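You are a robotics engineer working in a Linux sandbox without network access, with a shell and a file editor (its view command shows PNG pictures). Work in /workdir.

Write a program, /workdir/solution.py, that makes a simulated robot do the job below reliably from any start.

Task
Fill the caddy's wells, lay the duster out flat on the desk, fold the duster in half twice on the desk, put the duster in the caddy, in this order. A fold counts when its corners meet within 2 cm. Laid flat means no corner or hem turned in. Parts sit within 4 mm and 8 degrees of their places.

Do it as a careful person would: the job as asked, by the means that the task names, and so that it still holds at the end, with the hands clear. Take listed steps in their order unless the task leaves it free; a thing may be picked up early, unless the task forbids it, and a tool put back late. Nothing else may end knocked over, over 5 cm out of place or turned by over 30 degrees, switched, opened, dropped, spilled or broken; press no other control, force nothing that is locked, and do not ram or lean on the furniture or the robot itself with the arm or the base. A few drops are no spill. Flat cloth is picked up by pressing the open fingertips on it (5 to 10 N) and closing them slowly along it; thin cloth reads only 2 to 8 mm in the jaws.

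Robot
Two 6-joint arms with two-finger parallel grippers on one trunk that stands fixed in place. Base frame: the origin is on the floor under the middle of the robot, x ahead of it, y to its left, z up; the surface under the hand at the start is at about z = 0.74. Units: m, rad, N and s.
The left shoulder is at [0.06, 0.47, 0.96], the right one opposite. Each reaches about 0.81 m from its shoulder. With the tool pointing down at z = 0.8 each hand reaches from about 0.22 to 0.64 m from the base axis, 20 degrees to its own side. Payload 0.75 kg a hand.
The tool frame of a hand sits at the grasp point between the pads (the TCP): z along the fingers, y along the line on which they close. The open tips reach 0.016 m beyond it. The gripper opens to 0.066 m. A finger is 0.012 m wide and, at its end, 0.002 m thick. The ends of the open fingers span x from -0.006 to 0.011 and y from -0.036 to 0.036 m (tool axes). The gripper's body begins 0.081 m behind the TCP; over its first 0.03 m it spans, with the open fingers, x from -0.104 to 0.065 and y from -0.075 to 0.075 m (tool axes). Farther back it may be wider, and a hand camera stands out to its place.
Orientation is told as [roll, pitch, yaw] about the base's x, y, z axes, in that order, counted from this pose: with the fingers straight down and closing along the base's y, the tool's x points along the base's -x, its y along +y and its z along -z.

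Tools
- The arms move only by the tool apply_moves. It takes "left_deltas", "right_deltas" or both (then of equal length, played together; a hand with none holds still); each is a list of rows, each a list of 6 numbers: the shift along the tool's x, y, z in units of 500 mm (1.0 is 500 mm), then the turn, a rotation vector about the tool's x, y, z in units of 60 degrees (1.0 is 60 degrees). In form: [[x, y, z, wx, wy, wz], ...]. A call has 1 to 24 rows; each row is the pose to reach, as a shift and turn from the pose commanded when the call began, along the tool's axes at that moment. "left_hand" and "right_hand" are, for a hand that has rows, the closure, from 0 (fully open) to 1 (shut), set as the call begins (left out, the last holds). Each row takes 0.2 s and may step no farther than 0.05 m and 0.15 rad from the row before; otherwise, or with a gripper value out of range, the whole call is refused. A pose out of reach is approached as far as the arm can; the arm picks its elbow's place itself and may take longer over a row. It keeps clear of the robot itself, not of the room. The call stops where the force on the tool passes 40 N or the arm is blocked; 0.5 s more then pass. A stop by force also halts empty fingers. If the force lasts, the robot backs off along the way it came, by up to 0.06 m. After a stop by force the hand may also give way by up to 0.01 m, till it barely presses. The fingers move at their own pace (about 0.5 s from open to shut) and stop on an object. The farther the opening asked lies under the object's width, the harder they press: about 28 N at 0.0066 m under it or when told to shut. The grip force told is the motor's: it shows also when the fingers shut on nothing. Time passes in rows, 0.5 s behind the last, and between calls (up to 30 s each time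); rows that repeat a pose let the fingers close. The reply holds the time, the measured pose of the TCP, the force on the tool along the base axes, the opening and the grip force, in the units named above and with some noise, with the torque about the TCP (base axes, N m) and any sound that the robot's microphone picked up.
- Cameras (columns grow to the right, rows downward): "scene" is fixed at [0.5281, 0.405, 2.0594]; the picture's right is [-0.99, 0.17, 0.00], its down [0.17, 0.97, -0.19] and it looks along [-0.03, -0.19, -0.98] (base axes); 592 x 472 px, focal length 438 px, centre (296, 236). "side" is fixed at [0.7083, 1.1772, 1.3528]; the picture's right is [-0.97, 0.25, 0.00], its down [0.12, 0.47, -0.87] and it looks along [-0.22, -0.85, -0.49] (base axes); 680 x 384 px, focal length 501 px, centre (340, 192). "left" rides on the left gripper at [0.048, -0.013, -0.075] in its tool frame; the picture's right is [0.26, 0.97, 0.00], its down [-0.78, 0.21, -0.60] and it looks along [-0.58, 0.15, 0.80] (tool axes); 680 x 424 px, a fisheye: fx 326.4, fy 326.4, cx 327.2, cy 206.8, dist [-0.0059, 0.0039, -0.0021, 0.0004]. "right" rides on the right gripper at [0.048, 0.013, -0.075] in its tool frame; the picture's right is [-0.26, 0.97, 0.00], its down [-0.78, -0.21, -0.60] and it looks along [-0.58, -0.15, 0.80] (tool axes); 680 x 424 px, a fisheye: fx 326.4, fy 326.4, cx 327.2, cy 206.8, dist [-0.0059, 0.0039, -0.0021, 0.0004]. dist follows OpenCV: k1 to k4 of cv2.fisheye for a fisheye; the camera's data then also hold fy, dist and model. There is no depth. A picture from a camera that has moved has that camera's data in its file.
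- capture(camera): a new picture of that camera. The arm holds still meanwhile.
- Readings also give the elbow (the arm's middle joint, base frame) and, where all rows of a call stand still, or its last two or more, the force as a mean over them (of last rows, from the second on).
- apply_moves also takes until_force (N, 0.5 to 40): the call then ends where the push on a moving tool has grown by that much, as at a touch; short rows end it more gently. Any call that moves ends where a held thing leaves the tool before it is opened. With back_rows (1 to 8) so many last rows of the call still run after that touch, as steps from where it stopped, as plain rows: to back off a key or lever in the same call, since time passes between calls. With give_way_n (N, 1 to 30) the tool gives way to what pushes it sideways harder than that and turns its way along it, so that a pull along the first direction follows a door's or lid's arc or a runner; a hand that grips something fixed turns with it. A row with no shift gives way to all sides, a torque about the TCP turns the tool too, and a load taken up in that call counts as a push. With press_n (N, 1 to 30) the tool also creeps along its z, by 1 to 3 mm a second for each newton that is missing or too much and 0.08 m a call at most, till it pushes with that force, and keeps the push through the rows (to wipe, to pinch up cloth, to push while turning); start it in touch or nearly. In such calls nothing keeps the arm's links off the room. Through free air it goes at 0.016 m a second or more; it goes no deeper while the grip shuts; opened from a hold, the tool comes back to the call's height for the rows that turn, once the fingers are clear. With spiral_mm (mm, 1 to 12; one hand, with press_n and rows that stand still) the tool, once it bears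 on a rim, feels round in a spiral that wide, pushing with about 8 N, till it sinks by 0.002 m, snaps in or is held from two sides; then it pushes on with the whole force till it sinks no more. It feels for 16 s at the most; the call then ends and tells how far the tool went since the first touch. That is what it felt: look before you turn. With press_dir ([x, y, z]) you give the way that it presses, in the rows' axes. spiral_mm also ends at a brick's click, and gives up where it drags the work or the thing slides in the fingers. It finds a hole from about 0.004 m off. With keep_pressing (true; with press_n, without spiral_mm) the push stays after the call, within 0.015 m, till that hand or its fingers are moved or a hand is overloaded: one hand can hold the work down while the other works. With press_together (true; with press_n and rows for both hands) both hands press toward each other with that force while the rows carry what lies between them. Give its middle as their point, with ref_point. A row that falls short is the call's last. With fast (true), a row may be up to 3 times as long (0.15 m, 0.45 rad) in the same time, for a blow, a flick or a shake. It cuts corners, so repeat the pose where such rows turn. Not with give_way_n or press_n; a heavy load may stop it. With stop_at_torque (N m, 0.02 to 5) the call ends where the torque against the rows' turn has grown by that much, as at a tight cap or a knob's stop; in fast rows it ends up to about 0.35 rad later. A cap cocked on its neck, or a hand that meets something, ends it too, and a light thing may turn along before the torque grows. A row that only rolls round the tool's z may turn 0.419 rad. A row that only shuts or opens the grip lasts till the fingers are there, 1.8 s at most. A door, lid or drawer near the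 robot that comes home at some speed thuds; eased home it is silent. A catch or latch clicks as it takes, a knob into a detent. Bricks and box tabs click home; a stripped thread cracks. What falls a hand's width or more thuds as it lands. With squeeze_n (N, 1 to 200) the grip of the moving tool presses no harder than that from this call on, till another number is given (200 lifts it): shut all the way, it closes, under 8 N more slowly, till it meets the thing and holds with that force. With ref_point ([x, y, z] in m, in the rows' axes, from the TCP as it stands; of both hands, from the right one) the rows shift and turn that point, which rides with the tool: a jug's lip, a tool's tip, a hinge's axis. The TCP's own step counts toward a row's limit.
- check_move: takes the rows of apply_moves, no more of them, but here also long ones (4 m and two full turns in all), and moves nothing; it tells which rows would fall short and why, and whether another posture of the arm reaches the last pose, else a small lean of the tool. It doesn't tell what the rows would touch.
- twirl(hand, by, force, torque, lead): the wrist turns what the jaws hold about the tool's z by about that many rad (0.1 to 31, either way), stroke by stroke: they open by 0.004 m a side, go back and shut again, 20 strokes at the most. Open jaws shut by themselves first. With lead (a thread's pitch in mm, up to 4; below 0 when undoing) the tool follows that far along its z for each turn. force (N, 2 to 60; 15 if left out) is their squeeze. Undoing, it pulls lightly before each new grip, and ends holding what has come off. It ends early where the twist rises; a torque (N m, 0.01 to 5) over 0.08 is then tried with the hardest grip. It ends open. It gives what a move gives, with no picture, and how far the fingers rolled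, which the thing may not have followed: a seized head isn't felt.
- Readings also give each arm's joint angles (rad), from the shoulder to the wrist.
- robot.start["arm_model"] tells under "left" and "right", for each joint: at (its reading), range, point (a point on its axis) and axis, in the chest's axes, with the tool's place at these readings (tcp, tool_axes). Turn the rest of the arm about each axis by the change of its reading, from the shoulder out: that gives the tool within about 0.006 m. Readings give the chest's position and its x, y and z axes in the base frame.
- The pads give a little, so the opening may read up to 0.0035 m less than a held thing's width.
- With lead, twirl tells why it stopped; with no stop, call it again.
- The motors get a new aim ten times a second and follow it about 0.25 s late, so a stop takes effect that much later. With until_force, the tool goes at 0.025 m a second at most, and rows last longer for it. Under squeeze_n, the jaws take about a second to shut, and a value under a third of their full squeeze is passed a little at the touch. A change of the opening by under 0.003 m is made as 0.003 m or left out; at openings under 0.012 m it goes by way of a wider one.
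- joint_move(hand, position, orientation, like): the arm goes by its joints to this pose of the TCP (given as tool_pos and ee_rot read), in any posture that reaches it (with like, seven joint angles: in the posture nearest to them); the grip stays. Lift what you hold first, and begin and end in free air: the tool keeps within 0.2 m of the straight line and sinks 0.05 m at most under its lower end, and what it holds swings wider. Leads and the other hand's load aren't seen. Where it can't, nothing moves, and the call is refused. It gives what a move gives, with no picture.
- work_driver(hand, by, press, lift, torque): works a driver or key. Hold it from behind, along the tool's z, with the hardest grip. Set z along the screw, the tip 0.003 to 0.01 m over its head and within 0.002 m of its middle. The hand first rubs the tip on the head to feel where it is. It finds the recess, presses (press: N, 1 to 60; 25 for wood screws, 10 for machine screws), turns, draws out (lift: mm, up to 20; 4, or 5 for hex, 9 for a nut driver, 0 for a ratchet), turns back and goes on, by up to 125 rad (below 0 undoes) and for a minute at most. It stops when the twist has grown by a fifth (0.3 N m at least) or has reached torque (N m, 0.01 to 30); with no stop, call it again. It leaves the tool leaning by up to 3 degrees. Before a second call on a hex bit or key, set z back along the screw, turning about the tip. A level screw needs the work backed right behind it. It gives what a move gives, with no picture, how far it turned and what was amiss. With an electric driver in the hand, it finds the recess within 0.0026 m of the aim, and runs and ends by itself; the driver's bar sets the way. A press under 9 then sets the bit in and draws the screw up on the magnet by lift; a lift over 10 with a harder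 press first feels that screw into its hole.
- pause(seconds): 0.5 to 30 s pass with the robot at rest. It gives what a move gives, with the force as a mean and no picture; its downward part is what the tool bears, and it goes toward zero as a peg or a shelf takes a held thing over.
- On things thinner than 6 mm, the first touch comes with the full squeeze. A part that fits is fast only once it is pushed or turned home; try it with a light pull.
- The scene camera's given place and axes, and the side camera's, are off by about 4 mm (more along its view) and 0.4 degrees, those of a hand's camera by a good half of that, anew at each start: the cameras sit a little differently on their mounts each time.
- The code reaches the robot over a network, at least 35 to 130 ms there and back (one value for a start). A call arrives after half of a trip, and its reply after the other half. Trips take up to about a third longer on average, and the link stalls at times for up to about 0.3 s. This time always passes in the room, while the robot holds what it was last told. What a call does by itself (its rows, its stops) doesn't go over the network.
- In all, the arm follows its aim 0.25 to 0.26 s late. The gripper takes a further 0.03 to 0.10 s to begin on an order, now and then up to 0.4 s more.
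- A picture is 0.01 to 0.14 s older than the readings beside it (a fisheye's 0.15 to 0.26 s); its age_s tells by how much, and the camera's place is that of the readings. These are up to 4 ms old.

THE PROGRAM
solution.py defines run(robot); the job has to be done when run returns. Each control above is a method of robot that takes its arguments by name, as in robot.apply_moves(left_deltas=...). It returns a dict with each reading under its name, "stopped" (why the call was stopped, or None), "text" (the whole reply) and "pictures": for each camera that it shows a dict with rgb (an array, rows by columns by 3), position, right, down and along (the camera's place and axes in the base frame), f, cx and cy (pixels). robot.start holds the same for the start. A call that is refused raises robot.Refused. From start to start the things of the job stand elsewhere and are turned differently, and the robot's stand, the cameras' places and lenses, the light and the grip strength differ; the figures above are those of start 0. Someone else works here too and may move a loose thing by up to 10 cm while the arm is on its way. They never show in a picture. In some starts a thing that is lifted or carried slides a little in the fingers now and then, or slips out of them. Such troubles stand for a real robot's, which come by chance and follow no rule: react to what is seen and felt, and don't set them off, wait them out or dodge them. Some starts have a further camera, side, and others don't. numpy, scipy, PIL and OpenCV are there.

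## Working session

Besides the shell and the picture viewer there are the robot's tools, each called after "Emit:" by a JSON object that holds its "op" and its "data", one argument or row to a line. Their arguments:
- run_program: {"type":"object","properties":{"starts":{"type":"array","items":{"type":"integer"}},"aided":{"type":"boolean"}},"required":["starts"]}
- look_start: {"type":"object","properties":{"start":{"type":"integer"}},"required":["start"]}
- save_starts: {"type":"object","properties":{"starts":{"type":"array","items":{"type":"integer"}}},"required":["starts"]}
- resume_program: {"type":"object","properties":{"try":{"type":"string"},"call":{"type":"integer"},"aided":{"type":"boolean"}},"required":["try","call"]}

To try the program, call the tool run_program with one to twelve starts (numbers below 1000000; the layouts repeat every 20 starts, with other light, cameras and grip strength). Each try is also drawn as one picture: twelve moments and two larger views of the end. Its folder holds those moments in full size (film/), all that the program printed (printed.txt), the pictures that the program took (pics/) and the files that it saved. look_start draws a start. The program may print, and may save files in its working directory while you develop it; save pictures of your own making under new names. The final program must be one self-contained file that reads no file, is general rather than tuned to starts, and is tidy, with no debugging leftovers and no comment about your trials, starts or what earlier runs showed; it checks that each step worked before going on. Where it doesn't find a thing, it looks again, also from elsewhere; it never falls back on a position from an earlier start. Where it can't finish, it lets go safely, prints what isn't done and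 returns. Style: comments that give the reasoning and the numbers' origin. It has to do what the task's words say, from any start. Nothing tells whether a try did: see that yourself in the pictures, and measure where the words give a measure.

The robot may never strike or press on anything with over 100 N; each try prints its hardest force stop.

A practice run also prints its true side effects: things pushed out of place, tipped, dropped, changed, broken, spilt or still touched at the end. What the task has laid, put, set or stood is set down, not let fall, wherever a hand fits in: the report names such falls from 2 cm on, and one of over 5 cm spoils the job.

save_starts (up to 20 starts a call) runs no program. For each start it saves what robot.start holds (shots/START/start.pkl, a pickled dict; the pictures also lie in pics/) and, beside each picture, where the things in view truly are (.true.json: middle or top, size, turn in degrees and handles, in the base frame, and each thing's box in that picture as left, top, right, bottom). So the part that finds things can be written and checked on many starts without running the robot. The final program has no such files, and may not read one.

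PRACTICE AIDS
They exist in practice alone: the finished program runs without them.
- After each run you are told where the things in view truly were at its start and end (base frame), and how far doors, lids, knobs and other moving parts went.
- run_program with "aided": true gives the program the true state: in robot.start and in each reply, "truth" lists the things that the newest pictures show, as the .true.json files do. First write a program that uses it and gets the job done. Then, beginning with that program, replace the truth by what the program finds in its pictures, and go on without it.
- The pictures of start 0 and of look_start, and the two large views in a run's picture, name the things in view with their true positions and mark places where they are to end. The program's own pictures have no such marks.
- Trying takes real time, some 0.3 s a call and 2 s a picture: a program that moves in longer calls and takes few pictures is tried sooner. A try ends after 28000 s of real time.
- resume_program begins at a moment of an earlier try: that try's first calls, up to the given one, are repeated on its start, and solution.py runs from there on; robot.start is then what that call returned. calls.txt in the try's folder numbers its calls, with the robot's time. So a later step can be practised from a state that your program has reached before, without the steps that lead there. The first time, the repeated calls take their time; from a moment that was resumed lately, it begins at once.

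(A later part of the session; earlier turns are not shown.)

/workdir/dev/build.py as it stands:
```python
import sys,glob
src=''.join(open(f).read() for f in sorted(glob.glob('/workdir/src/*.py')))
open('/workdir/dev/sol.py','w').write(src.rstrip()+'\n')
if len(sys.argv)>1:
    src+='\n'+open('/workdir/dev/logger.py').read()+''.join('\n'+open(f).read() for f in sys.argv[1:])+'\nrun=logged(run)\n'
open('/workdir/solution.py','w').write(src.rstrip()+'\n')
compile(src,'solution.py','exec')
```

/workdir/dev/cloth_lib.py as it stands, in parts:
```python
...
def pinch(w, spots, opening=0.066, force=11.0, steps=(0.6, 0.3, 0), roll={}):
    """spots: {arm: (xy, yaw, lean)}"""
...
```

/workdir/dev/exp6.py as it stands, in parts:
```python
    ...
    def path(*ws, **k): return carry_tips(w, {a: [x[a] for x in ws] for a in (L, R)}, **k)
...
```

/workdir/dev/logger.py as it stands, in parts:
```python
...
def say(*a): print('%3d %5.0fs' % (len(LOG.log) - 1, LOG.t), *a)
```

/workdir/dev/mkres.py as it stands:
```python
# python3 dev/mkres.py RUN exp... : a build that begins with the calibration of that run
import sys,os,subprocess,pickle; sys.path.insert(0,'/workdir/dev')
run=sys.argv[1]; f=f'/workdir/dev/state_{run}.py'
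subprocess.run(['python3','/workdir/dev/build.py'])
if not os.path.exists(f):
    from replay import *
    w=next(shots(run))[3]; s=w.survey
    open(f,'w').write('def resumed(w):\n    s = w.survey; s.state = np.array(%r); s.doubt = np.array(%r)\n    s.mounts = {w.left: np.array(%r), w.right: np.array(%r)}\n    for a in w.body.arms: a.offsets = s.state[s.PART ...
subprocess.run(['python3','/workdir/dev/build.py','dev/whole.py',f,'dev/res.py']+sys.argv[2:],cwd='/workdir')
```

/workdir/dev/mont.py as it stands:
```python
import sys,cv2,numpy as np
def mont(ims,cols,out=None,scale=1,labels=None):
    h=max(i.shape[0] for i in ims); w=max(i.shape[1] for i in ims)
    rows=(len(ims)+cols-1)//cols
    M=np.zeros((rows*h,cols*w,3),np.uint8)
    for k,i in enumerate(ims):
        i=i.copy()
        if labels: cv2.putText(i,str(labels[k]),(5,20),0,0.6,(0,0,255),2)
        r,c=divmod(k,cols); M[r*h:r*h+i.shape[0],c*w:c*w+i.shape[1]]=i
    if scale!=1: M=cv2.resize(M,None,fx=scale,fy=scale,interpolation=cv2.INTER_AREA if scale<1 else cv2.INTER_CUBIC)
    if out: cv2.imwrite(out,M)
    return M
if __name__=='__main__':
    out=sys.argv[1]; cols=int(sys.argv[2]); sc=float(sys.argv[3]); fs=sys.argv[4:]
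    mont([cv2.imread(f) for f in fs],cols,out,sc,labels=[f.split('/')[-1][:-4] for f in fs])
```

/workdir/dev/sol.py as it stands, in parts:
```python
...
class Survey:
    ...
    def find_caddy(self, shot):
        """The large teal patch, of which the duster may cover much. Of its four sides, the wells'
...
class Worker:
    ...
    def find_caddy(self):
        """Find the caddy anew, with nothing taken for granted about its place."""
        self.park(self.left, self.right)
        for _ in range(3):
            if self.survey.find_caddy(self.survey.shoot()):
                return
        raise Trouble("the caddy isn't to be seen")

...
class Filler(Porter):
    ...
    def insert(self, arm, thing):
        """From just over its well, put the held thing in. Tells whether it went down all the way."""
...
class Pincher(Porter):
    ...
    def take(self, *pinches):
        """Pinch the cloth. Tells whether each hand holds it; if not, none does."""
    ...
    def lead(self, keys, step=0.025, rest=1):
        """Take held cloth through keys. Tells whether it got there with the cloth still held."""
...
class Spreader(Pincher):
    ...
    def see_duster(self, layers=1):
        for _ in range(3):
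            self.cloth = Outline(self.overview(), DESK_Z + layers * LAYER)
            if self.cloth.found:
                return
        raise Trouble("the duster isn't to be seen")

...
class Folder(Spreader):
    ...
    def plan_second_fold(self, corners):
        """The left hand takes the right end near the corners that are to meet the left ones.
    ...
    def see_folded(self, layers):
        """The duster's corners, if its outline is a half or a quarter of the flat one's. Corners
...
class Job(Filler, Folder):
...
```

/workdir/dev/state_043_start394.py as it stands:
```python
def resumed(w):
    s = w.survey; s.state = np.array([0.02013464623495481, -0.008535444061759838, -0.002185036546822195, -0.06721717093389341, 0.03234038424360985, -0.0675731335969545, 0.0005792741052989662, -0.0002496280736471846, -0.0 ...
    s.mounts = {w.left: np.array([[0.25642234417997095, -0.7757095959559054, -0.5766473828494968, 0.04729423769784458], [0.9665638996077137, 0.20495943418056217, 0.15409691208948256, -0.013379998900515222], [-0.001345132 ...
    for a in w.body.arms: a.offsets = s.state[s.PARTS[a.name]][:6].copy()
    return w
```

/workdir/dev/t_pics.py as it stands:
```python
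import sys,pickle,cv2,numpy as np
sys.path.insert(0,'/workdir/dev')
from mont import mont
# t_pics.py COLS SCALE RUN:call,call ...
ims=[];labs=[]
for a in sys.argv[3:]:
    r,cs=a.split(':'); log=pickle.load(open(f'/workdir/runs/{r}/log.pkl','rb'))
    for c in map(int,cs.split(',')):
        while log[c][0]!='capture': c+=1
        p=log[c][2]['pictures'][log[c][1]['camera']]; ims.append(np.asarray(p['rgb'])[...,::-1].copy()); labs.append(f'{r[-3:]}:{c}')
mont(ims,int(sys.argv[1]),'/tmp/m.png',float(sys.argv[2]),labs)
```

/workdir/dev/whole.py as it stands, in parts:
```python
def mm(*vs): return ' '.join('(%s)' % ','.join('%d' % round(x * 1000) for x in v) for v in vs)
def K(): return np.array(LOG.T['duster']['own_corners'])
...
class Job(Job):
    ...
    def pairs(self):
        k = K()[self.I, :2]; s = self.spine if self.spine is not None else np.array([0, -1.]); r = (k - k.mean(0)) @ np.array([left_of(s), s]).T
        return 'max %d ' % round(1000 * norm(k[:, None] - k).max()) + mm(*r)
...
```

```bash
cd /workdir && python3 dev/t_pics.py 3 0.7 043_start394:306,311,321,446,451,460,600,605,614 ; cat runs/045_start394/calls.txt | tail -50 | head -20
```

```text
298 331.1 s apply_moves
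299 332.9 s joint_move
300 334.3 s apply_moves
301 334.3 s capture
302 334.4 s capture
303 334.4 s capture
304 334.5 s capture
305 336.1 s apply_moves
306 338.2 s joint_move
307 338.2 s capture
308 338.3 s capture
309 338.6 s capture
310 340.1 s apply_moves
311 342.3 s joint_move
312 343.8 s apply_moves
313 343.9 s capture
314 345.1 s apply_moves
315 346.6 s apply_moves
316 347.6 s apply_moves
317 348.9 s apply_moves
```

View /tmp/m.png

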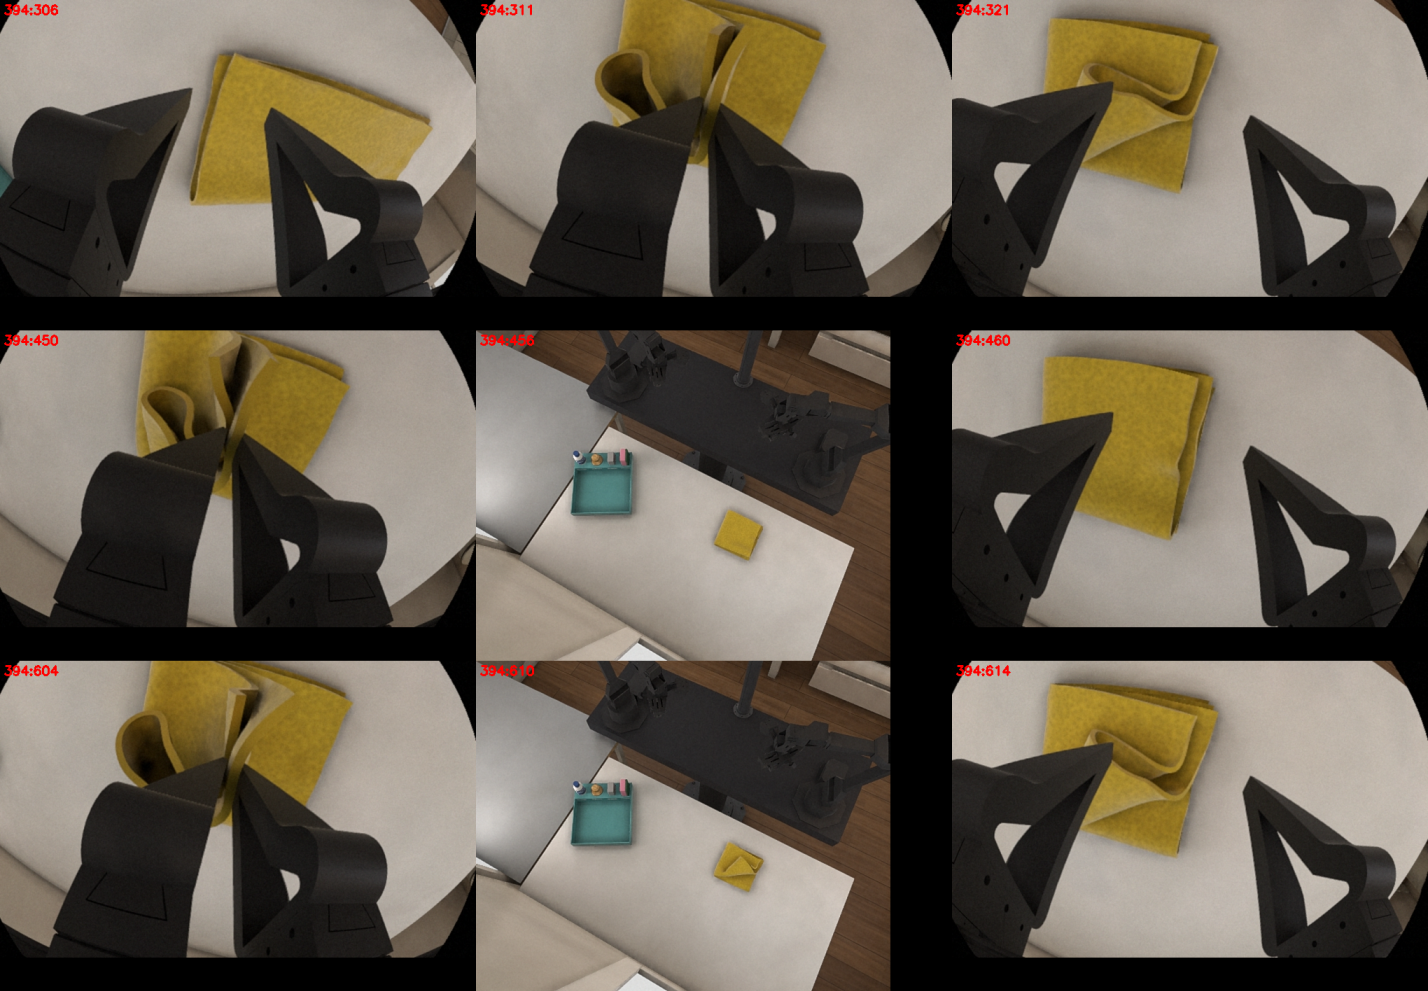

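```bash
cd /workdir && python3 dev/t_calls.py 045_start394 8 20 | cut -c1-120; cat > /tmp/c.py <<'E'
import sys,pickle,numpy as np
sys.path.insert(0,'/workdir/dev')
np.set_printoptions(precision=3,suppress=True,linewidth=200)
for r,cs in (('043_start394',range(305,312)),('045_start394',range(9,16))):
    log=pickle.load(open(f'/workdir/runs/{r}/log.pkl','rb'))
    for c in cs:
        n,k,o=log[c]
        if n=='apply_moves': print(r,c,o['t'],o['left_tool_pos'],o['left_ee_rot'],o['left_width'],len(k['left_deltas']))
        else:
            for t in o.get('truth',[]):
                if t['name']=='duster': print(np.array(t['own_corners']).ravel())
E
python3 /tmp/c.py; grep -n "def take" -A48 src/70_pinch.py; grep -n "def cloth_ways" -A45 src/70_pinch.py
```

```text
8 apply_m {'left_deltas': 5} l [377, 54, 823] f[3, -4, 4] w37.1 g0 r [119, -226, 1082] f[1, 2, 0] w22.4 g0 
9 capture {'camera': 'left'} 
10 apply_m {'left_deltas': 3} l [409, 65, 777] f[-12, 14, 4] w37.1 g0 r [119, -226, 1082] f[1, 1, 0] w22.4 g0 
11 apply_m {'left_deltas': 5} l [411, 62, 757] f[-8, 10, 7] w36.8 g0 r [118, -226, 1082] f[0, 2, -1] w22.4 g0 
12 apply_m {'left_deltas': 2} l [411, 62, 757] f[-14, 17, 14] w36.2 g0 r [118, -226, 1082] f[1, 2, 0] w22.4 g0 
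13 apply_m {'squeeze_n': 60, 'left_deltas': 3, 'left_hand': 1.0} l [415, 61, 758] f[-5, 6, 13] w4.8 g23 r [118, -226, 10
14 apply_m {'left_deltas': 15} l [405, 299, 851] f[10, -6, -3] w4.5 g23 r [118, -226, 1082] f[0, 2, 0] w22.4 g0 
15 capture {'camera': 'left'} 
16 apply_m {'left_deltas': 8} l [399, 371, 780] f[3, -2, 5] w4.5 g23 r [118, -226, 1083] f[1, 2, 1] w22.4 g0 
17 capture {'camera': 'left'} 
18 apply_m {'left_deltas': 18} l [408, 67, 768] f[-8, 11, 3] w4.5 g23 r [118, -226, 1083] f[0, 2, 0] w22.4 g0 
19 capture {'camera': 'left'} 
20 apply_m {'left_deltas': 15} l [404, 300, 848] f[11, -4, -3] w4.5 g23 r [118, -226, 1083] f[1, 2, 1] w22.4 g0 
043_start394 305 339.6 [0.3764, 0.0531, 0.8245] [0.197, -0.045, -0.087] 0.0371 5
[0.361 0.386 0.753 0.354 0.382 0.744 0.366 0.064 0.743 0.361 0.073 0.752]
043_start394 307 340.8 [0.407, 0.0647, 0.7777] [0.202, -0.044, -0.078] 0.0371 3
043_start394 308 342.4 [0.4095, 0.0633, 0.757] [0.197, -0.049, -0.091] 0.0368 5
043_start394 309 343.7 [0.4135, 0.0619, 0.7597] [0.195, -0.061, -0.093] 0.0048 3
043_start394 310 347.1 [0.4049, 0.2998, 0.8498] [-0.127, -0.051, -0.105] 0.0045 14
[0.355 0.368 0.753 0.348 0.363 0.744 0.368 0.293 0.841 0.361 0.305 0.849]
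[0.361 0.386 0.753 0.354 0.382 0.744 0.366 0.064 0.743 0.361 0.073 0.752]
045_start394 10 345.1 [0.4094, 0.0647, 0.7772] [0.204, -0.049, -0.119] 0.0371 3
045_start394 11 346.6 [0.4111, 0.0624, 0.7572] [0.197, -0.054, -0.115] 0.0368 5
045_start394 12 347.6 [0.4113, 0.062, 0.757] [0.196, -0.054, -0.119] 0.0362 2
045_start394 13 348.9 [0.4146, 0.0609, 0.7582] [0.189, -0.063, -0.113] 0.0048 3
045_start394 14 352.5 [0.4051, 0.2991, 0.8506] [-0.129, -0.049, -0.125] 0.0045 15
[0.355 0.363 0.753 0.348 0.358 0.744 0.368 0.292 0.846 0.361 0.308 0.852]
111:    def take(self, *pinches):
112-        """Pinch the cloth. Tells whether each hand holds it; if not, none does."""
113-        self.body.grip({pinch.arm: pinch.opening for pinch in pinches})
114-        for pinch in pinches:
115-            self.travel(pinch.arm, pinch.view(), len(pinches) == 1)
116-            shift = self.look_closely(pinch.arm, pinch.mark)
117-            if shift is None:
118-                # The duster may have been moved. If the scene camera denies that, it is believed.
119-                before, self.doubted = self.doubted, self.cloth.middle
120-                if before is None or norm(before - self.doubted) > 0.004:
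121-                    return False
122-            else:
123-                pinch.shift = shift
124-            pinch.lean = next((pinch.lean + more for more in LEANS[:9]
125-                               if pinch.by(pinch.arm, pinch.yaw, pinch.lean + more).in_reach()), None)
126-            if pinch.lean is None:
127-                return False
128-        self.body.settle({pinch.arm: pinch.hand(0.024) for pinch in pinches}, 0.003, 2)
129-        # An arm yields by about 4.5 mm/N at 1 m from its shoulder. With its friction, the 5 to
130-        # 10 N that are needed read as 11 N.
131-        soft = {p.arm: 0.0045 * norm(p.middle - p.arm.shoulder[:2]) ** 2 for p in pinches}
132-        for step in (0.008, 0.004):         # friction alone may stop a hand on its way down
133-            if not self.body.go({p.arm: p.hand(0.006 - 5 * soft[p.arm]) for p in pinches}, step=step, rest=1):
134-                break
135-        for _ in range(4):
136-            if any(abs(arm.force[2] - 11) > 2.5 for arm in soft):
137-                self.body.press({arm: np.clip((11 - arm.force[2]) * soft[arm], -0.006, 0.01) for arm in soft})
138-        self.put_down = lambda: self.give_up(soft)
139-        for _ in range(3):                  # the robot may stop the fingers as they rub on the desk
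140-            if not self.body.grip({arm: 0 for arm in soft}, rows=3, squeeze_n=60) or max(
141-                    arm.width for arm in soft) < 0.015:
142-                break
143-            self.body.press({arm: np.clip((11 - arm.force[2]) * soft[arm], -0.006, 0.015) for arm in soft})
144-        if self.holding(soft):
145-            return True
146-        self.let_go(soft)
147-        return False
148-
149-    @staticmethod
150-    def holding(arms):
151-        """One layer reads about 2.5 mm, shut empty fingers 0."""
152-        return all(0.0008 < arm.width < 0.025 for arm in arms)
153-
154-    def cloth_ways(self, keys, starts, step):
155-        """The poses through keys for each arm, all reaching them together; a key may leave out the
156-        swing. Where an arm is too short, its hand swings outward."""
157-        tracks = {}
158-        for arm in keys:
159-            track = np.vstack([key_of(starts[arm])] + [np.r_[key, 0, 0][:6] for key in keys[arm]])
154:    def cloth_ways(self, keys, starts, step):
155-        """The poses through keys for each arm, all reaching them together; a key may leave out the
156-        swing. Where an arm is too short, its hand swings outward."""
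157-        tracks = {}
158-        for arm in keys:
159-            track = np.vstack([key_of(starts[arm])] + [np.r_[key, 0, 0][:6] for key in keys[arm]])
160-            out = np.array([heading(key[:2] - arm.shoulder[:2]) for key in track])
161-            track[:, 3] = out + wrap(track[:, 3] - out)
162-            track[1:, 3] = np.clip(track[1:, 3], out[1:] - 2.7, out[1:] + 2.7)
163-            tracks[arm] = track
164-        steps = np.abs(np.diff(list(tracks.values()), axis=1))
165-        marks = np.r_[0, np.cumsum(np.maximum(norm(steps[..., :3]) / step, norm(steps[..., 3:]) / 0.12).max(0) + 1e-6)]
166-        rows, ways = np.linspace(0, marks[-1], int(marks[-1]) + 2)[1:], {}
167-        for arm, track in tracks.items():
168-            track = np.array([np.interp(rows, marks, column) for column in track.T]).T
169-            outward = np.array([[0, 0, 0, 0, *-left_of(unit(key[:2] - arm.shoulder[:2]))] for key in track])
170-            needs = [next((swing for swing in np.arange(0, 1.6, 0.04) if arm.reaches(hand_at(key + swing * out))), None)
171-                     for key, out in zip(track, outward)]
172-            if None in needs:
173-                return None
174-            needs = (np.array(needs) - 0.07 * np.abs(rows[:, None] - rows)).max(1)
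175-            ways[arm] = [hand_at(key) for key in track + needs[:, None] * outward]
176-            if any(arm.solve(hand) is None for hand in ways[arm]):
177-                return None
178-        return ways
179-
180-    def lead(self, keys, step=0.025, rest=1):
181-        """Take held cloth through keys. Tells whether it got there with the cloth still held."""
182-        ways = self.cloth_ways(keys, {arm: arm.pose for arm in keys}, step)
183-        for _ in range(3 if ways else 0):
184-            stopped = self.body.follow(ways, rest=rest)
185-            if not stopped or "force" in stopped or not self.holding(keys):
186-                return not stopped and self.holding(keys)
187-            # The robot takes thin cloth that settles in the jaws for lost, and stops.
188-            row = np.argmin(sum(norm(np.array(way)[:, :3, 3] - arm.pose[:3, 3]) for arm, way in ways.items()))
189-            ways = {arm: way[row:] for arm, way in ways.items()}
190-        return False
191-
192-    def let_go(self, arms, away=(0, 0), rise=0.04):
193-        """Open a little and rise, drawing away so that the pinched flap sinks outward."""
194-        self.body.grip({arm: min(arm.width + 0.026, FULL_OPENING) for arm in arms})
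195-        keys = {arm: [key_of(arm.pose)[:4] + [*away, up, 0] for up in (rise, 0.09)] for arm in arms}
196-        self.body.follow(self.cloth_ways(keys, {arm: arm.pose for arm in arms}, 0.02)
197-                         or {arm: line(arm.pose, arm.over(arm.pose, 0.85)) for arm in arms})
198-
199-    def give_up(self, arms):
```

```bash
cd /workdir && cat > dev/e.py <<'E'
def run(robot):
    w = resumed(Job(robot))
    for t in w.things: t.in_well = True
    w.find_caddy(); w.home = w.survey.caddy; w.stage = 2
    w.see_duster(2); k = K(); o = np.argsort(-k[:, 1]); w.I = [*o[:2][np.argsort(k[o[:2], 2])], *o[2:][np.argsort(-k[o[2:], 2])]]
    corners = w.see_folded(2); pinch, keys, mark = w.plan_second_fold(corners); arm = w.left
    w.take(pinch); keys0 = keys + [*pinch.shift, 0, 0, 0, 0]; base = K()[w.I][:2, :2].mean(0)
    for T, dz, dx in ((0, 0, 0), (0, -.012, 0), (.5, -.012, 0), (0, -.012, -.02), (0, -.012, 0), (-.4, 0, 0), (0.5, 0, 0)):
        keys = keys0 + [*(K()[w.I][:2, :2].mean(0) - base), 0, 0, 0, 0]
        kk = keys[:4].copy(); kk[:, 3] += T * np.array([0, .6, 1, 0]); kk[:, 2] += dz * np.array([0, 1, 1, 0]); kk[:, 0] += dx * np.array([0, 1, 1, 0])
        w.lead({arm: kk}, rest=2); LOG.capture(camera='left'); say('T', T, dz, dx, w.pairs(), mm(K()[w.I][:2, :2].mean(0) - base))
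        w.lead({arm: list(keys[2::-1] + [0, 0, .005, 0, 0, 0]) + [keys[0] - [0, 0.015, 0.025, 0, 0, 0]]}, rest=2); LOG.capture(camera='left')
E
python3 dev/mkres.py 043_start394 dev/e.py
```

```text
(no output)
```

Emit:
{"op": "resume_program", "data": {
  "try": "043_start394",
  "call": 301,
  "aided": true
}}

```text
start 394: the program ran to its end; ended at 396 s after 43 calls; force stops 0; side effects: polishing cloth is still touched; picture: runs/046_start394/film.png
truly, at the start (base frame, m): caddy middle [0.583, -0.068, 0.76], turned -129.0 degrees; polish bottle middle [0.316, -0.163, 0.797], turned -113.0 degrees; pot brush middle [0.443, -0.306, 0.776], turned -15.0 degrees; pumice block middle [0.295, -0.257, 0.775], turned 180.0 degrees; dry sponge middle [0.323, 0.055, 0.782], turned -166.0 degrees; duster middle [0.455, 0.308, 0.762], its own corners [[0.57, 0.35, 0.763], [0.491, 0.399, 0.743], [0.388, 0.233, 0.744], [0.54, 0.206, 0.743]], 29% lying open; desk top [0.599, 0.14, 0.74], turned 90.0 degrees; caddy top [0.557, -0.047, 0.745], turned -129.0 degrees
truly, at the end (base frame, m): caddy middle [0.505, -0.323, 0.76], turned 120.0 degrees; polish bottle middle [0.464, -0.456, 0.802], turned 177.0 degrees; pot brush middle [0.429, -0.397, 0.781], turned -47.0 degrees; pumice block middle [0.397, -0.339, 0.78], turned 120.0 degrees; dry sponge middle [0.366, -0.288, 0.787], turned 120.0 degrees; duster middle [0.433, 0.211, 0.747], its own corners [[0.357, 0.37, 0.753], [0.35, 0.365, 0.744], [0.375, 0.052, 0.751], [0.367, 0.056, 0.765]], 51% lying open; desk top [0.599, 0.14, 0.74], turned 90.0 degrees; caddy top [0.534, -0.306, 0.745], turned 120.0 degrees
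 14   351s T 0 0 0 max 83 (-9,-33) (-2,-38) (0,25) (10,44) (0,1)
 18   358s T 0 -0.012 0 max 81 (-9,-33) (-1,-38) (0,28) (10,42) (1,1)
 22   365s T 0.5 -0.012 0 max 83 (-9,-33) (-1,-38) (-1,28) (11,44) (1,1)
 26   372s T 0 -0.012 -0.02 max 86 (-8,-35) (0,-40) (-1,30) (9,46) (3,4)
 30   378s T 0 -0.012 0 max 84 (-9,-34) (-1,-39) (0,28) (10,44) (2,2)
 34   385s T -0.4 0 0 max 80 (-9,-32) (-1,-37) (1,26) (9,42) (2,2)
 38   392s T 0.5 0 0 max 85 (-10,-34) (-2,-38) (1,27) (12,46) (2,3)
```

```bash
cd /workdir; python3 dev/t_pics.py 4 0.55 046_start394:14,16,18,22,26,30,34,38 
```

```text
(no output)
```

View /tmp/m.png

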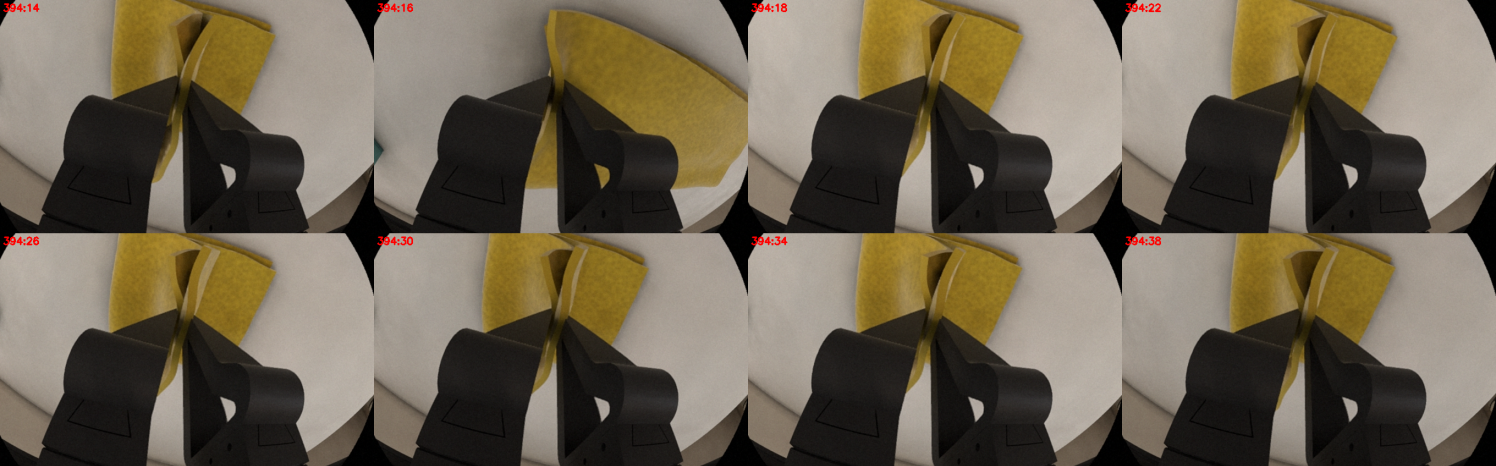

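```bash
cd /workdir && cat dev/rerun.py; cat runs/043_start399/printed.txt | cut -c1-260; grep -n "can't reach" -B12 -A6 src/20_arms.py src/50_worker.py | cut -c1-150
```

```text
# run a try's own program against its log, up to a call; gives the Job as it then was
import sys,pickle,importlib.util,io,contextlib,os,numpy as np
np.set_printoptions(precision=3, suppress=True, linewidth=200)
class Stop(BaseException): pass
class Refused(Exception): pass
def rerun(run,upto,hook=None,quiet=True):
    log=pickle.load(open(f'/workdir/runs/{run}/log.pkl','rb'))
    spec=importlib.util.spec_from_file_location('old',f'/workdir/runs/{run}/solution.py'); m=importlib.util.module_from_spec(spec); sys.modules['old']=m; spec.loader.exec_module(m)
    class R:
        start=log[0][2]; i=0
        def __getattr__(s,n):
            def f(**k):
                s.i+=1
                if s.i>upto: raise Stop
                assert log[s.i][0]==n,(s.i,n,log[s.i][0])
                if 'refused' in log[s.i][2]: raise Refused(log[s.i][2]['refused'])
                return log[s.i][2]
            return f
    R.Refused=Refused; r=R(); jobs=[]
    init=m.Worker.__init__
    def grab(s,*a): init(s,*a); jobs.append(s)
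    m.Worker.__init__=grab; m.pickle=type('P',(),dict(dump=lambda *a:None))
    if hook: hook(m,r)
    os.chdir('/tmp')
    try:
        with contextlib.redirect_stdout(io.StringIO()) if quiet else contextlib.nullcontext(): m.run(r)
    except Stop: pass
    return m,jobs[0],log
193   208s FILL [caddy(-20,-19,9) s (-3,0,1)] pum0/5 pot0/4 dry17/9 pol0/5
200   216s FLAT [caddy(-99,-119,20) s
200   216s EXC Trouble("the right arm can't reach [ 0.63 -0.31  0.78]") []
210   229s FLAT [caddy(-99,-120,20) s
210   229s EXC Trouble("the right arm can't reach [ 0.63 -0.31  0.78]") []
219   241s FLAT [caddy(-99,-120,20) s
219   241s EXC Trouble("the right arm can't reach [ 0.63 -0.31  0.79]") []
Not done: spreading, folding and stowing the duster (the right arm can't reach [ 0.63 -0.31  0.79]).
245   266s END (-9,-4,0) max 216 (74,-54) (-4,-93) (-112,55) (42,93) [caddy(15,19,-8) s (8,2,0)]
src/20_arms.py-104-        return np.where(way > 0, rising + self.drift[1], falling + self.drift[0])
src/20_arms.py-105-
src/20_arms.py-106-    def commands(self, path, dead=0.0008):
src/20_arms.py-107-        """Joint commands, a row for each true pose, that lead each joint by its friction."""
src/20_arms.py-108-        at = self.solve(self.pose)
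src/20_arms.py-109-        at = self.joints if at is None else at - self.offsets
src/20_arms.py-110-        command, rows = self.aim_joints, []
src/20_arms.py-111-        self.ways = np.zeros(6)
src/20_arms.py-112-        for target in path:
src/20_arms.py-113-            if target is not None:
src/20_arms.py-114-                joints = self.solve(target)
src/20_arms.py-115-                if joints is None:
src/20_arms.py:116:                    raise Trouble(f"the {self.name} arm can't reach {target[:3, 3].round(2)}")
src/20_arms.py-117-                joints = joints - self.offsets
src/20_arms.py-118-                moves = np.abs(joints - at) > dead
src/20_arms.py-119-                self.ways = np.where(moves, np.sign(joints - at), self.ways)
src/20_arms.py-120-                command = np.where(moves, joints - self.lag(joints, joints - at), command)
src/20_arms.py-121-                at = np.where(moves, joints, at)
src/20_arms.py-122-            rows.append(command)
```

```bash
cd /workdir && cat src/20_arms.py | sed -n 1,243p; python3 dev/t_calls.py 043_start399 193 222 | cut -c1-200
```

```text
# ---------------------------------------------------------------------------------------------
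# The arms. The links' lengths and the joints' ranges are those of robot.start["arm_model"].
# ---------------------------------------------------------------------------------------------
UPPER_ARM, UPPER_ARM_KINK, FOREARM, HAND_LENGTH = 0.3059, 0.1965, 0.3, 0.2
JOINT_LOW = np.array([-3.0, -1.75, 0.33, -2.95, -1.75, -2.95])   # the elbow stays a little bent
JOINT_HIGH = np.array([3.0, 1.17, 3.0, 2.95, 2.1, 2.95])
FULL_OPENING = 0.066
TIP_LENGTH = 0.016                          # from the TCP to the fingers' ends


class Arm:
    """One arm. Its joint angles are counted as the right arm's; the left one is its mirror."""

    def __init__(self, name):
        self.name = name
        self.side = 1 if name == "left" else -1
        self.signs = np.array([-self.side, 1, 1, -self.side, 1, -self.side])
        self.shoulder = np.array([0.06, 0.47 * self.side, 0.96])
        self.offsets = np.zeros(6)          # true minus read angles, found by the Survey
        self.aim = None                     # the pose that was last commanded
        self.aim_joints = None
        self.drift = np.zeros((2, 6))       # what lag() lacks, for falling and rising angles

    def note(self, reply):
        angles = np.array(reply[self.name + "_joint angles"])
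        self.joints = angles[[0, 1, 3, 4, 5, 6]] * self.signs
        axes = Rotation.from_euler("xyz", reply[self.name + "_ee_rot"]).as_matrix() @ DOWN_AXES
        self.read = pose(reply[self.name + "_tool_pos"], axes)
        self.width = reply[self.name + "_width"]
        self.grips = reply[self.name + "_grip_force"] > 5 and self.width > 0.0008
        self.force = np.array(reply[self.name + "_force"])

    def links(self, joints):
        """The elbow's place, the wrist's place and the tool's pose."""
        base = about_z(joints[0])
        forearm = base @ about_y(joints[1] + joints[2])
        axes = forearm @ about_z(joints[3]) @ about_y(joints[4]) @ about_z(joints[5])
        elbow = self.shoulder + UPPER_ARM * (base @ about_y(joints[1] + UPPER_ARM_KINK))[:, 2]
        wrist = elbow + FOREARM * forearm[:, 2]
        return elbow, wrist, pose(wrist + HAND_LENGTH * axes[:, 2], axes)

    def forward(self, joints):
        return self.links(joints)[2]

    def solve(self, target):
        """The true joint angles for a tool pose (elbow up, wrist bent down), or None."""
        reach = target[:3, 3] - HAND_LENGTH * target[:3, 2] - self.shoulder
        cosine = (reach @ reach - UPPER_ARM ** 2 - FOREARM ** 2) / (2 * UPPER_ARM * FOREARM)
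        if abs(cosine) > 1:
            return None
        bend = np.arccos(cosine)
        rise = np.arctan2(norm(reach[:2]), reach[2]) - np.arctan2(
            FOREARM * np.sin(bend), UPPER_ARM + FOREARM * cosine)
        wrist = (about_z(heading(reach)) @ about_y(rise + bend)).T @ target[:3, :3]
        joints = np.array([heading(reach), rise - UPPER_ARM_KINK, bend + UPPER_ARM_KINK,
                           heading(wrist[:, 2]), np.arccos(np.clip(wrist[2, 2], -1, 1)),
                           np.arctan2(wrist[2, 1], -wrist[2, 0])])
        read = joints - self.offsets
        return joints if np.all((read > JOINT_LOW) & (read < JOINT_HIGH)) else None

    def reaches(self, *targets):
        """Whether the arm can go through these poses with a spare bend in elbow and wrist."""
        last = None
        for target in targets:
            joints = self.solve(target)
            if joints is None or joints[2] < 0.48 or joints[4] < 0.3:
                return False
            if last is not None and np.abs(joints - last)[[3, 5]].max() > 2.2:
                return False                # the wrist would have to pass its end stop
            last = joints
        return True

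    def over(self, target, z):
        """That pose raised to z, and drawn in if the arm is too short for it there (or None)."""
        inward = np.r_[unit((self.shoulder - target[:3, 3])[:2]), 0]
        raised = (shifted(target, UP * max(z - target[2, 3], 0) + inward * draw)
                  for draw in np.arange(0, 0.15, 0.01))
        return next((where for where in raised if self.reaches(where)), None)

    def arc(self, a, b, step=0.03):
        """The poses from a (left out) to b when all joints turn evenly; all are in reach."""
        first, last = self.solve(a), self.solve(b)
        if first is None or last is None:
            return line(a, b, step)
        count = max(len(line(a, b, step)), int(np.abs(last - first).max() / 0.13) + 1)
        return [self.forward(joints) for joints in np.linspace(first, last, count + 1)[1:]]

    def correction(self, joints, offsets):
        """What turns a pose that is read at these angles into the true one."""
        return self.forward(joints + offsets) @ inverse(self.forward(joints))

    @property
    def pose(self):
        return self.correction(self.joints, self.offsets) @ self.read

    def lag(self, joints, way):
        """How far each joint rests from its command after turning this way (+1 or -1).

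        Measured in free air: the shoulder sags and sticks the more, the farther the wrist is out.
        """
        out = norm((self.links(joints)[1] - self.shoulder)[:2])
        falling = np.array([0.002, 0.004 + 0.085 * out, 0.013, 0.002, 0.006, 0.006])
        rising = np.array([-0.002, -0.017 + 0.05 * out, -0.0045, -0.002, -0.002, -0.006])
        return np.where(way > 0, rising + self.drift[1], falling + self.drift[0])

    def commands(self, path, dead=0.0008):
        """Joint commands, a row for each true pose, that lead each joint by its friction."""
        at = self.solve(self.pose)
        at = self.joints if at is None else at - self.offsets
        command, rows = self.aim_joints, []
        self.ways = np.zeros(6)
        for target in path:
            if target is not None:
                joints = self.solve(target)
                if joints is None:
                    raise Trouble(f"the {self.name} arm can't reach {target[:3, 3].round(2)}")
                joints = joints - self.offsets
                moves = np.abs(joints - at) > dead
                self.ways = np.where(moves, np.sign(joints - at), self.ways)
                command = np.where(moves, joints - self.lag(joints, joints - at), command)
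                at = np.where(moves, joints, at)
            rows.append(command)
        self.goal_joints = at
        return rows

    def learn(self):
        """After a move in free air, take up part of what each joint has missed its goal by."""
        at = self.solve(self.pose)
        if at is not None:
            miss = np.clip(at - self.offsets - self.goal_joints, -0.008, 0.008)
            for row, way in enumerate((-1, 1)):
                self.drift[row] += np.where(self.ways == way, 0.75 * miss, 0)
            self.drift = np.clip(self.drift, -0.02, 0.02)


class Body:
    """Moves the arms to true poses."""

    def __init__(self, robot):
        self.robot = robot
        self.left, self.right = Arm("left"), Arm("right")
        self.arms = (self.left, self.right)
        for arm in self.arms:
            arm.note(robot.start)
            arm.aim, arm.aim_joints = arm.read, arm.joints

    def note(self, reply):
        """Take in the readings. Tells why the call was stopped or fell short, if it did."""
        for arm in self.arms:
            arm.note(reply)
        return reply["stopped"] or ("out of reach" if "hand out of reach" in reply["text"] else None)

    def swing(self, arm, target):
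        """Go by the joints, through free air. This also makes the commanded pose known anew."""
        commanded, arm.aim_joints = arm.aim_joints, arm.joints
        joints = arm.commands([target], dead=-1)[0]
        aim = arm.forward(joints)
        angles = Rotation.from_matrix(aim[:3, :3] @ DOWN_AXES).as_euler("xyz")
        try:
            stopped = self.note(self.robot.joint_move(
                hand=arm.name, position=aim[:3, 3].tolist(), orientation=angles.tolist(),
                like=np.insert(joints * arm.signs, 2, 0.0).tolist()))
        except self.robot.Refused:
            arm.aim_joints = commanded
            return self.follow({arm: arm.arc(arm.pose, target)})
        arm.aim, arm.aim_joints = (arm.read, arm.joints) if stopped else (aim, joints)
        return stopped

    def follow(self, paths, openings=None, rest=0, free=False, **options):
        """Lead the hands through true poses, one a row (None: stay). Tells why it was stopped."""
        length = max(map(len, paths.values())) + rest
        stopped = self.play({arm: arm.commands(path + [None] * (length - len(path)))
                             for arm, path in paths.items()}, openings, **options)
        if free and not stopped:
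            for arm in paths:
                arm.learn()
        return stopped

    def press(self, depths):
        """Lower the commands of hands that rest on something, so that they bear on it harder."""
        aims = {arm: arm.solve(shifted(arm.aim, -UP * depth)) for arm, depth in depths.items()}
        return self.play({arm: [arm.aim_joints if aim is None else aim] * 2
                          for arm, aim in aims.items()})

    def play(self, commands, openings=None, **options):
        """Send rows of joint commands."""
        joints = {arm: [arm.aim_joints] + rows for arm, rows in commands.items()}
        rows = {arm: [] for arm in commands}
        for k in range(max(map(len, commands.values()))):
            # A row may step 0.05 m and 0.15 rad; longer steps are split, for both hands alike.
            for parts in itertools.count(1):
                pieces = {arm: np.linspace(q[k], q[k + 1], parts + 1) for arm, q in joints.items()}
                steps = [gap(arm.forward(a), arm.forward(b))
                         for arm, piece in pieces.items() for a, b in zip(piece, piece[1:])]
                if np.all(np.array(steps) < [0.048, 0.145]):
                    break
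            for arm, piece in pieces.items():
                rows[arm] += list(piece[1:])
        for first in range(0, len(rows[arm]), 24):
            call, aims = dict(options), {}
            for arm in commands:
                aims[arm] = [arm.forward(q) for q in rows[arm][first:first + 24]]
                steps = [inverse(arm.aim) @ aim for aim in aims[arm]]
                call[arm.name + "_deltas"] = [
                    np.r_[s[:3, 3] / 0.5, turn_vector(s[:3, :3]) / (np.pi / 3)].tolist()
                    for s in steps]
                if first == 0 and openings and arm in openings:
                    call[arm.name + "_hand"] = float(np.clip(1 - openings[arm] / FULL_OPENING, 0, 1))
            stopped = self.note(self.robot.apply_moves(**call))
            for arm in commands:
                if stopped:                 # the robot then commands the pose that it reads
                    arm.aim, arm.aim_joints = arm.read, arm.joints
                else:
                    arm.aim, arm.aim_joints = aims[arm][-1], rows[arm][first:first + 24][-1]
            if stopped:
                return stopped
        return None

    def go(self, targets, step=0.03, **options):
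        """Move the hands in straight lines, arriving together."""
        count = max(len(line(arm.pose, target, step)) for arm, target in targets.items())
        return self.follow({arm: line(arm.pose, target, count=count)
                            for arm, target in targets.items()}, **options)

    def settle(self, targets, within=0.001, tries=3, **options):
        """Move in free air, and correct the move until the hands are there."""
        for _ in range(tries):
            stopped = self.go(targets, rest=1, free=True, **options)
            misses = [gap(arm.pose, target) for arm, target in targets.items()]
            if stopped or all(d < within and a < 0.006 + 4 * within for d, a in misses):
                break
        return stopped

    def sink(self, arm, target, by=0.012):
        """Come down to a pose from above. Each joint then turns the same way as the last time, and
        as it will farther down, so that its friction is the same and what learn() took up holds."""
        above = shifted(target, UP * by)
        return self.go({arm: above}) or self.follow({arm: line(above, target, by / 3)}, rest=1, free=True)

    def grip(self, openings, rows=1, **options):
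        return self.follow({arm: [None] * rows for arm in openings}, openings, **options)


193 capture {'camera': 'scene'} 
194 capture {'camera': 'scene'} 
195 apply_m {'right_deltas': 1, 'right_hand': 0.52} l [123, 237, 1085] f[-1, 0, 1] w65.9 g0 r [134, -238, 1080] f[3, 5, 0] w31.9 g0 
196 joint_m {'hand': 'right'} l [123, 237, 1085] f[0, 0, 0] w65.9 g0 r [607, -317, 929] f[-11, -3, 0] w31.9 g0 
197 apply_m {'right_deltas': 5} l [123, 237, 1085] f[0, 0, 0] w65.9 g0 r [624, -309, 823] f[-15, -5, 2] w31.9 g0 
198 capture {'camera': 'right'} 
199 apply_m {'right_deltas': 2} l [123, 237, 1085] f[0, 0, 0] w65.9 g0 r [627, -311, 800] f[-14, -3, 3] w31.9 g0 
200 apply_m {'right_deltas': 2} l [123, 237, 1085] f[0, 0, 0] w65.9 g0 r [627, -313, 798] f[-7, -2, 3] w31.9 g0 
201 apply_m {'right_deltas': 7} l [123, 237, 1085] f[0, -1, 1] w65.9 g0 r [581, -328, 1002] f[1, 1, -6] w31.9 g0 
202 joint_m {'hand': 'right'} l [123, 237, 1085] f[0, 0, 0] w65.9 g0 r [134, -238, 1080] f[3, 8, 4] w31.9 g0 
203 capture {'camera': 'scene'} 
204 apply_m {'right_deltas': 1, 'right_hand': 0.52} l [123, 237, 1085] f[0, -1, 0] w65.9 g0 r [134, -238, 1079] f[3, 7, 4] w31.9 g0 
205 joint_m {'hand': 'right'} l [123, 237, 1085] f[0, 0, 1] w65.9 g0 r [599, -320, 924] f[-20, -6, -3] w31.9 g0 
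206 apply_m {'right_deltas': 5} l [123, 237, 1085] f[0, -1, 0] w65.9 g0 r [629, -312, 822] f[4, 0, 2] w31.9 g0 
207 capture {'camera': 'right'} 
208 apply_m {'right_deltas': 2} l [123, 237, 1085] f[0, -1, 0] w65.9 g0 r [627, -312, 809] f[-6, -2, -1] w31.9 g0 
209 apply_m {'right_deltas': 2} l [123, 237, 1085] f[0, 0, 0] w65.9 g0 r [623, -311, 792] f[4, 1, 4] w31.9 g0 
210 apply_m {'right_deltas': 2} l [123, 237, 1085] f[0, 0, 0] w65.9 g0 r [627, -314, 800] f[11, 3, -5] w31.9 g0 
211 apply_m {'right_deltas': 6} l [123, 237, 1085] f[0, 0, 0] w65.9 g0 r [582, -325, 998] f[1, 0, -4] w31.9 g0 
212 joint_m {'hand': 'right'} l [123, 237, 1085] f[0, -1, 0] w65.9 g0 r [135, -237, 1078] f[2, 8, 5] w31.9 g0 
213 capture {'camera': 'scene'} 
214 apply_m {'right_deltas': 1, 'right_hand': 0.52} l [123, 237, 1085] f[1, 0, 0] w65.9 g0 r [135, -237, 1078] f[3, 8, 4] w31.9 g0 
215 joint_m {'hand': 'right'} l [123, 237, 1085] f[0, 0, 0] w65.9 g0 r [597, -317, 926] f[-14, -5, -1] w31.9 g0 
216 apply_m {'right_deltas': 5} l [123, 237, 1085] f[0, -1, 0] w65.9 g0 r [625, -310, 824] f[-17, -5, 1] w31.9 g0 
217 capture {'camera': 'right'} 
218 apply_m {'right_deltas': 2} l [123, 237, 1085] f[0, -1, 0] w65.9 g0 r [627, -309, 797] f[-18, -4, 2] w31.9 g0 
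219 apply_m {'right_deltas': 2} l [123, 237, 1085] f[0, -1, 0] w65.9 g0 r [628, -312, 797] f[-3, -1, 2] w31.9 g0 
220 apply_m {'right_deltas': 7} l [123, 237, 1085] f[-1, 0, 0] w65.9 g0 r [586, -326, 1002] f[5, 2, -3] w31.9 g0 
221 joint_m {'hand': 'right'} l [123, 237, 1085] f[0, 0, 0] w65.9 g0 r [135, -236, 1078] f[3, 7, 5] w31.9 g0 
222 capture {'camera': 'scene'} 
```

```bash
cd /workdir && cat src/50_worker.py src/90_job.py
```

```text
# ---------------------------------------------------------------------------------------------
# Getting about and looking
# ---------------------------------------------------------------------------------------------
CLEAR_Z = 0.93                              # empty fingers pass over the tallest thing (0.86) here


class Worker:
    def __init__(self, robot):
        self.body = Body(robot)
        self.survey = Survey(self.body)
        self.left, self.right = self.body.arms
        self.things = the_things()
        self.cloth = None                   # the duster's outline, as last seen
        self.home = None                    # where the caddy was found
        self.put_down = None                # how to be safely rid of what was last gripped

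    def well(self, thing):
        """The pose that a thing has in its well."""
        return on_desk(self.survey.caddy) @ pose([*WELLS[thing.name][0], CADDY_FLOOR])

    def others(self, but=None):
        """The things whose places are known; those in wells go with the caddy."""
        for thing in self.things:
            if thing.in_well and thing is not but:
                thing.pose = self.well(thing)
        return [thing for thing in self.things if thing is not but and thing.pose is not None]

    def obstacles(self, but=None):
        return self.others(but) + [STAND] + [
            Solid(on_desk(self.survey.caddy) @ pose([*middle, 0]), (*size, CADDY_SIZE[2])) for middle, size in CADDY_PARTS]

    def rise(self, arm, z=CLEAR_Z):
        """Go straight up. If the robot is in its own way, go by the joints, and end upright."""
        target = arm.over(arm.pose, z)
        if arm.pose[2, 3] < z - 0.015 and (target is None or self.body.go({arm: target}, step=0.04)):
            place = arm.pose[:3, 3]
            targets = [arm.over(pose(place, tool_axes(yaw)), z)
                       for yaw in (heading(-arm.pose[:3, 0]), heading(place - arm.shoulder))]
            for target in targets:
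                if target is not None and arm.pose[2, 3] < z - 0.03:
                    self.body.swing(arm, target)

    def travel(self, arm, target, alone=True):
        """Take an empty hand to a pose, over everything on the desk."""
        if alone:
            self.park(self.left if arm is self.right else self.right)
        over = arm.over(target, CLEAR_Z)
        self.rise(arm)
        self.body.swing(arm, target if over is None else over)
        self.body.go({arm: target}, rest=1)

    def park(self, *arms):
        """Fold the arms over the stand, where they hide nothing from the scene camera."""
        for arm in arms:
            home = pose([0.13, 0.23 * arm.side, 1.08], tool_axes(-2.2 * arm.side))
            if gap(arm.pose, home)[0] > 0.05:
                self.rise(arm, 1.0)
                self.body.swing(arm, home)

    def gaze(self, arm, eye, target, yaw):
        """The tool pose that has its camera at eye and shows target just above the fingers."""
        axes = tool_axes(yaw)
        free_view = axes @ unit(np.array([-0.3, 0.08 * arm.side, 0.95]))
        sight = unit(np.asarray(target) - eye)
        axes = turn(unit(np.cross(free_view, sight)) * np.arccos(free_view @ sight)) @ axes
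        return pose(eye - axes @ self.survey.mounts[arm][:3, 3], axes)

    def look(self, arm, target, back, height, yaw, reach=12, with_caddy=False):
        """Take a picture of a point with a hand's camera, from so far back toward the shoulder
        (more, if the arm needs it) and so high over it. Yaw counts from the arm's own heading."""
        out = heading(np.asarray(target) - arm.shoulder)
        for more in np.arange(0, 0.7, 0.02):
            eye = target + np.r_[-(back + more) * toward(out), height]
            view = self.gaze(arm, eye, target, out + yaw)
            if arm.reaches(view):
                break
        self.travel(arm, view)
        shot = self.survey.shoot(arm)
        shot.hide(self.others())
        shot.fitted = self.survey.fit(shot, reach, with_caddy)
        return shot

    def see_caddy(self, arm, doubt):
        """Take a hand's picture and fit the caddy to it, which may be off by about doubt."""
        shot = self.survey.shoot(arm)
        shot.hide(self.others())
        self.survey.loosen(doubt)
        shot.fitted = self.survey.fit(shot, 12, least=0.7)
        if not shot.fitted:
            self.survey.loosen(0.005)
            shot.fitted = any(self.survey.fit(shot, reach, least=least)
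                              for reach, least in ((30, 0.7), (12, 0.42), (30, 0.42)))
        return shot

    def overview(self):
        """With the arms out of the way, see where the caddy and the duster are now."""
        self.park(self.left, self.right)
        shot = self.survey.shoot()
        shot.hide([thing for thing in self.others() if thing.in_well])
        for doubt, reach in ((0.003, 6), (0.02, 12)):
            self.survey.loosen(doubt)
            if self.survey.fit(shot, reach, least=0.7):
                break
        else:
            self.find_caddy()
        shot.hide([])
        self.cloth = Outline(shot)
        return shot

    def find_caddy(self):
        """Find the caddy anew, with nothing taken for granted about its place."""
        self.park(self.left, self.right)
        for _ in range(3):
            if self.survey.find_caddy(self.survey.shoot()):
                return
        raise Trouble("the caddy isn't to be seen")

    def calibrate(self):
        """Show the caddy and the desk's edges to each hand from postures that differ in all joints."""
        self.park(self.left, self.right)
        self.survey.find_desk(self.survey.shoot())
        self.find_caddy()
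        views = {self.right: ((0.12, 0.36, 0.0), (0.05, 0.3, 1.0), (0.28, 0.27, -0.2), (0.05, 0.3, -1.0)),
                 self.left: ((0.25, 0.38, 0.0), (0.3, 0.27, -0.5), (0.2, 0.3, 0.7))}
        for arm, looks in views.items():
            fitted = 0
            for back, height, yaw in looks:
                middle = np.r_[self.survey.caddy[:2], DESK_Z + CADDY_SIZE[2]]
                fitted += self.look(arm, middle, back, height, yaw, 20 if fitted else 45, True).fitted
            if fitted < 2:
                raise Trouble(f"the {arm.name} hand's camera doesn't make out the caddy")
            if arm is self.left:            # its own part of the desk, too
                corner = carry(on_desk(self.survey.desk), DESK_CORNERS[3] + [0.15, -0.15, 0])
                self.look(arm, np.maximum(corner, [0.4, 0.45, 0]), 0.0, 0.36, 1.4, 20)
            self.park(arm)
        self.home = self.survey.caddy


# ---------------------------------------------------------------------------------------------
# The job
# ---------------------------------------------------------------------------------------------
class Job(Filler, Folder):
    def put_caddy_back(self):
        self.overview()
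        now, home = self.survey.caddy, self.home.copy()
        home[2] = now[2] + wrap(home[2] - now[2])
        if not self.slide_caddy(home, 0.015):
            raise Trouble("the caddy doesn't follow the hand")

    def attempt(self, step, times):
        """Each step begins by looking, so it can be begun anew, whatever has broken it off.
        Gives what did so the last time, or None once it is done."""
        for _ in range(times):
            try:
                if any(arm.grips for arm in self.body.arms):
                    self.put_down()
                return step()
            except Exception as error:
                trouble = error
        return trouble


def run(robot):
    job = Job(robot)
    steps = [("finding the desk and the caddy", job.calibrate, 2), ("filling the wells", job.fill_wells, 3),
             ("spreading, folding and stowing the duster", job.do_duster, 12)]
    for k, (_, step, times) in enumerate(steps):
        if trouble := job.attempt(step, times):
            print(f"Not done: {'; '.join(name for name, *_ in steps[k:])} ({trouble}).")
            break
    if job.home is not None and (trouble := job.attempt(job.put_caddy_back, 3)):
        print(f"Not done: putting the caddy back ({trouble}).")
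    job.attempt(lambda: job.park(job.left, job.right), 2)
```

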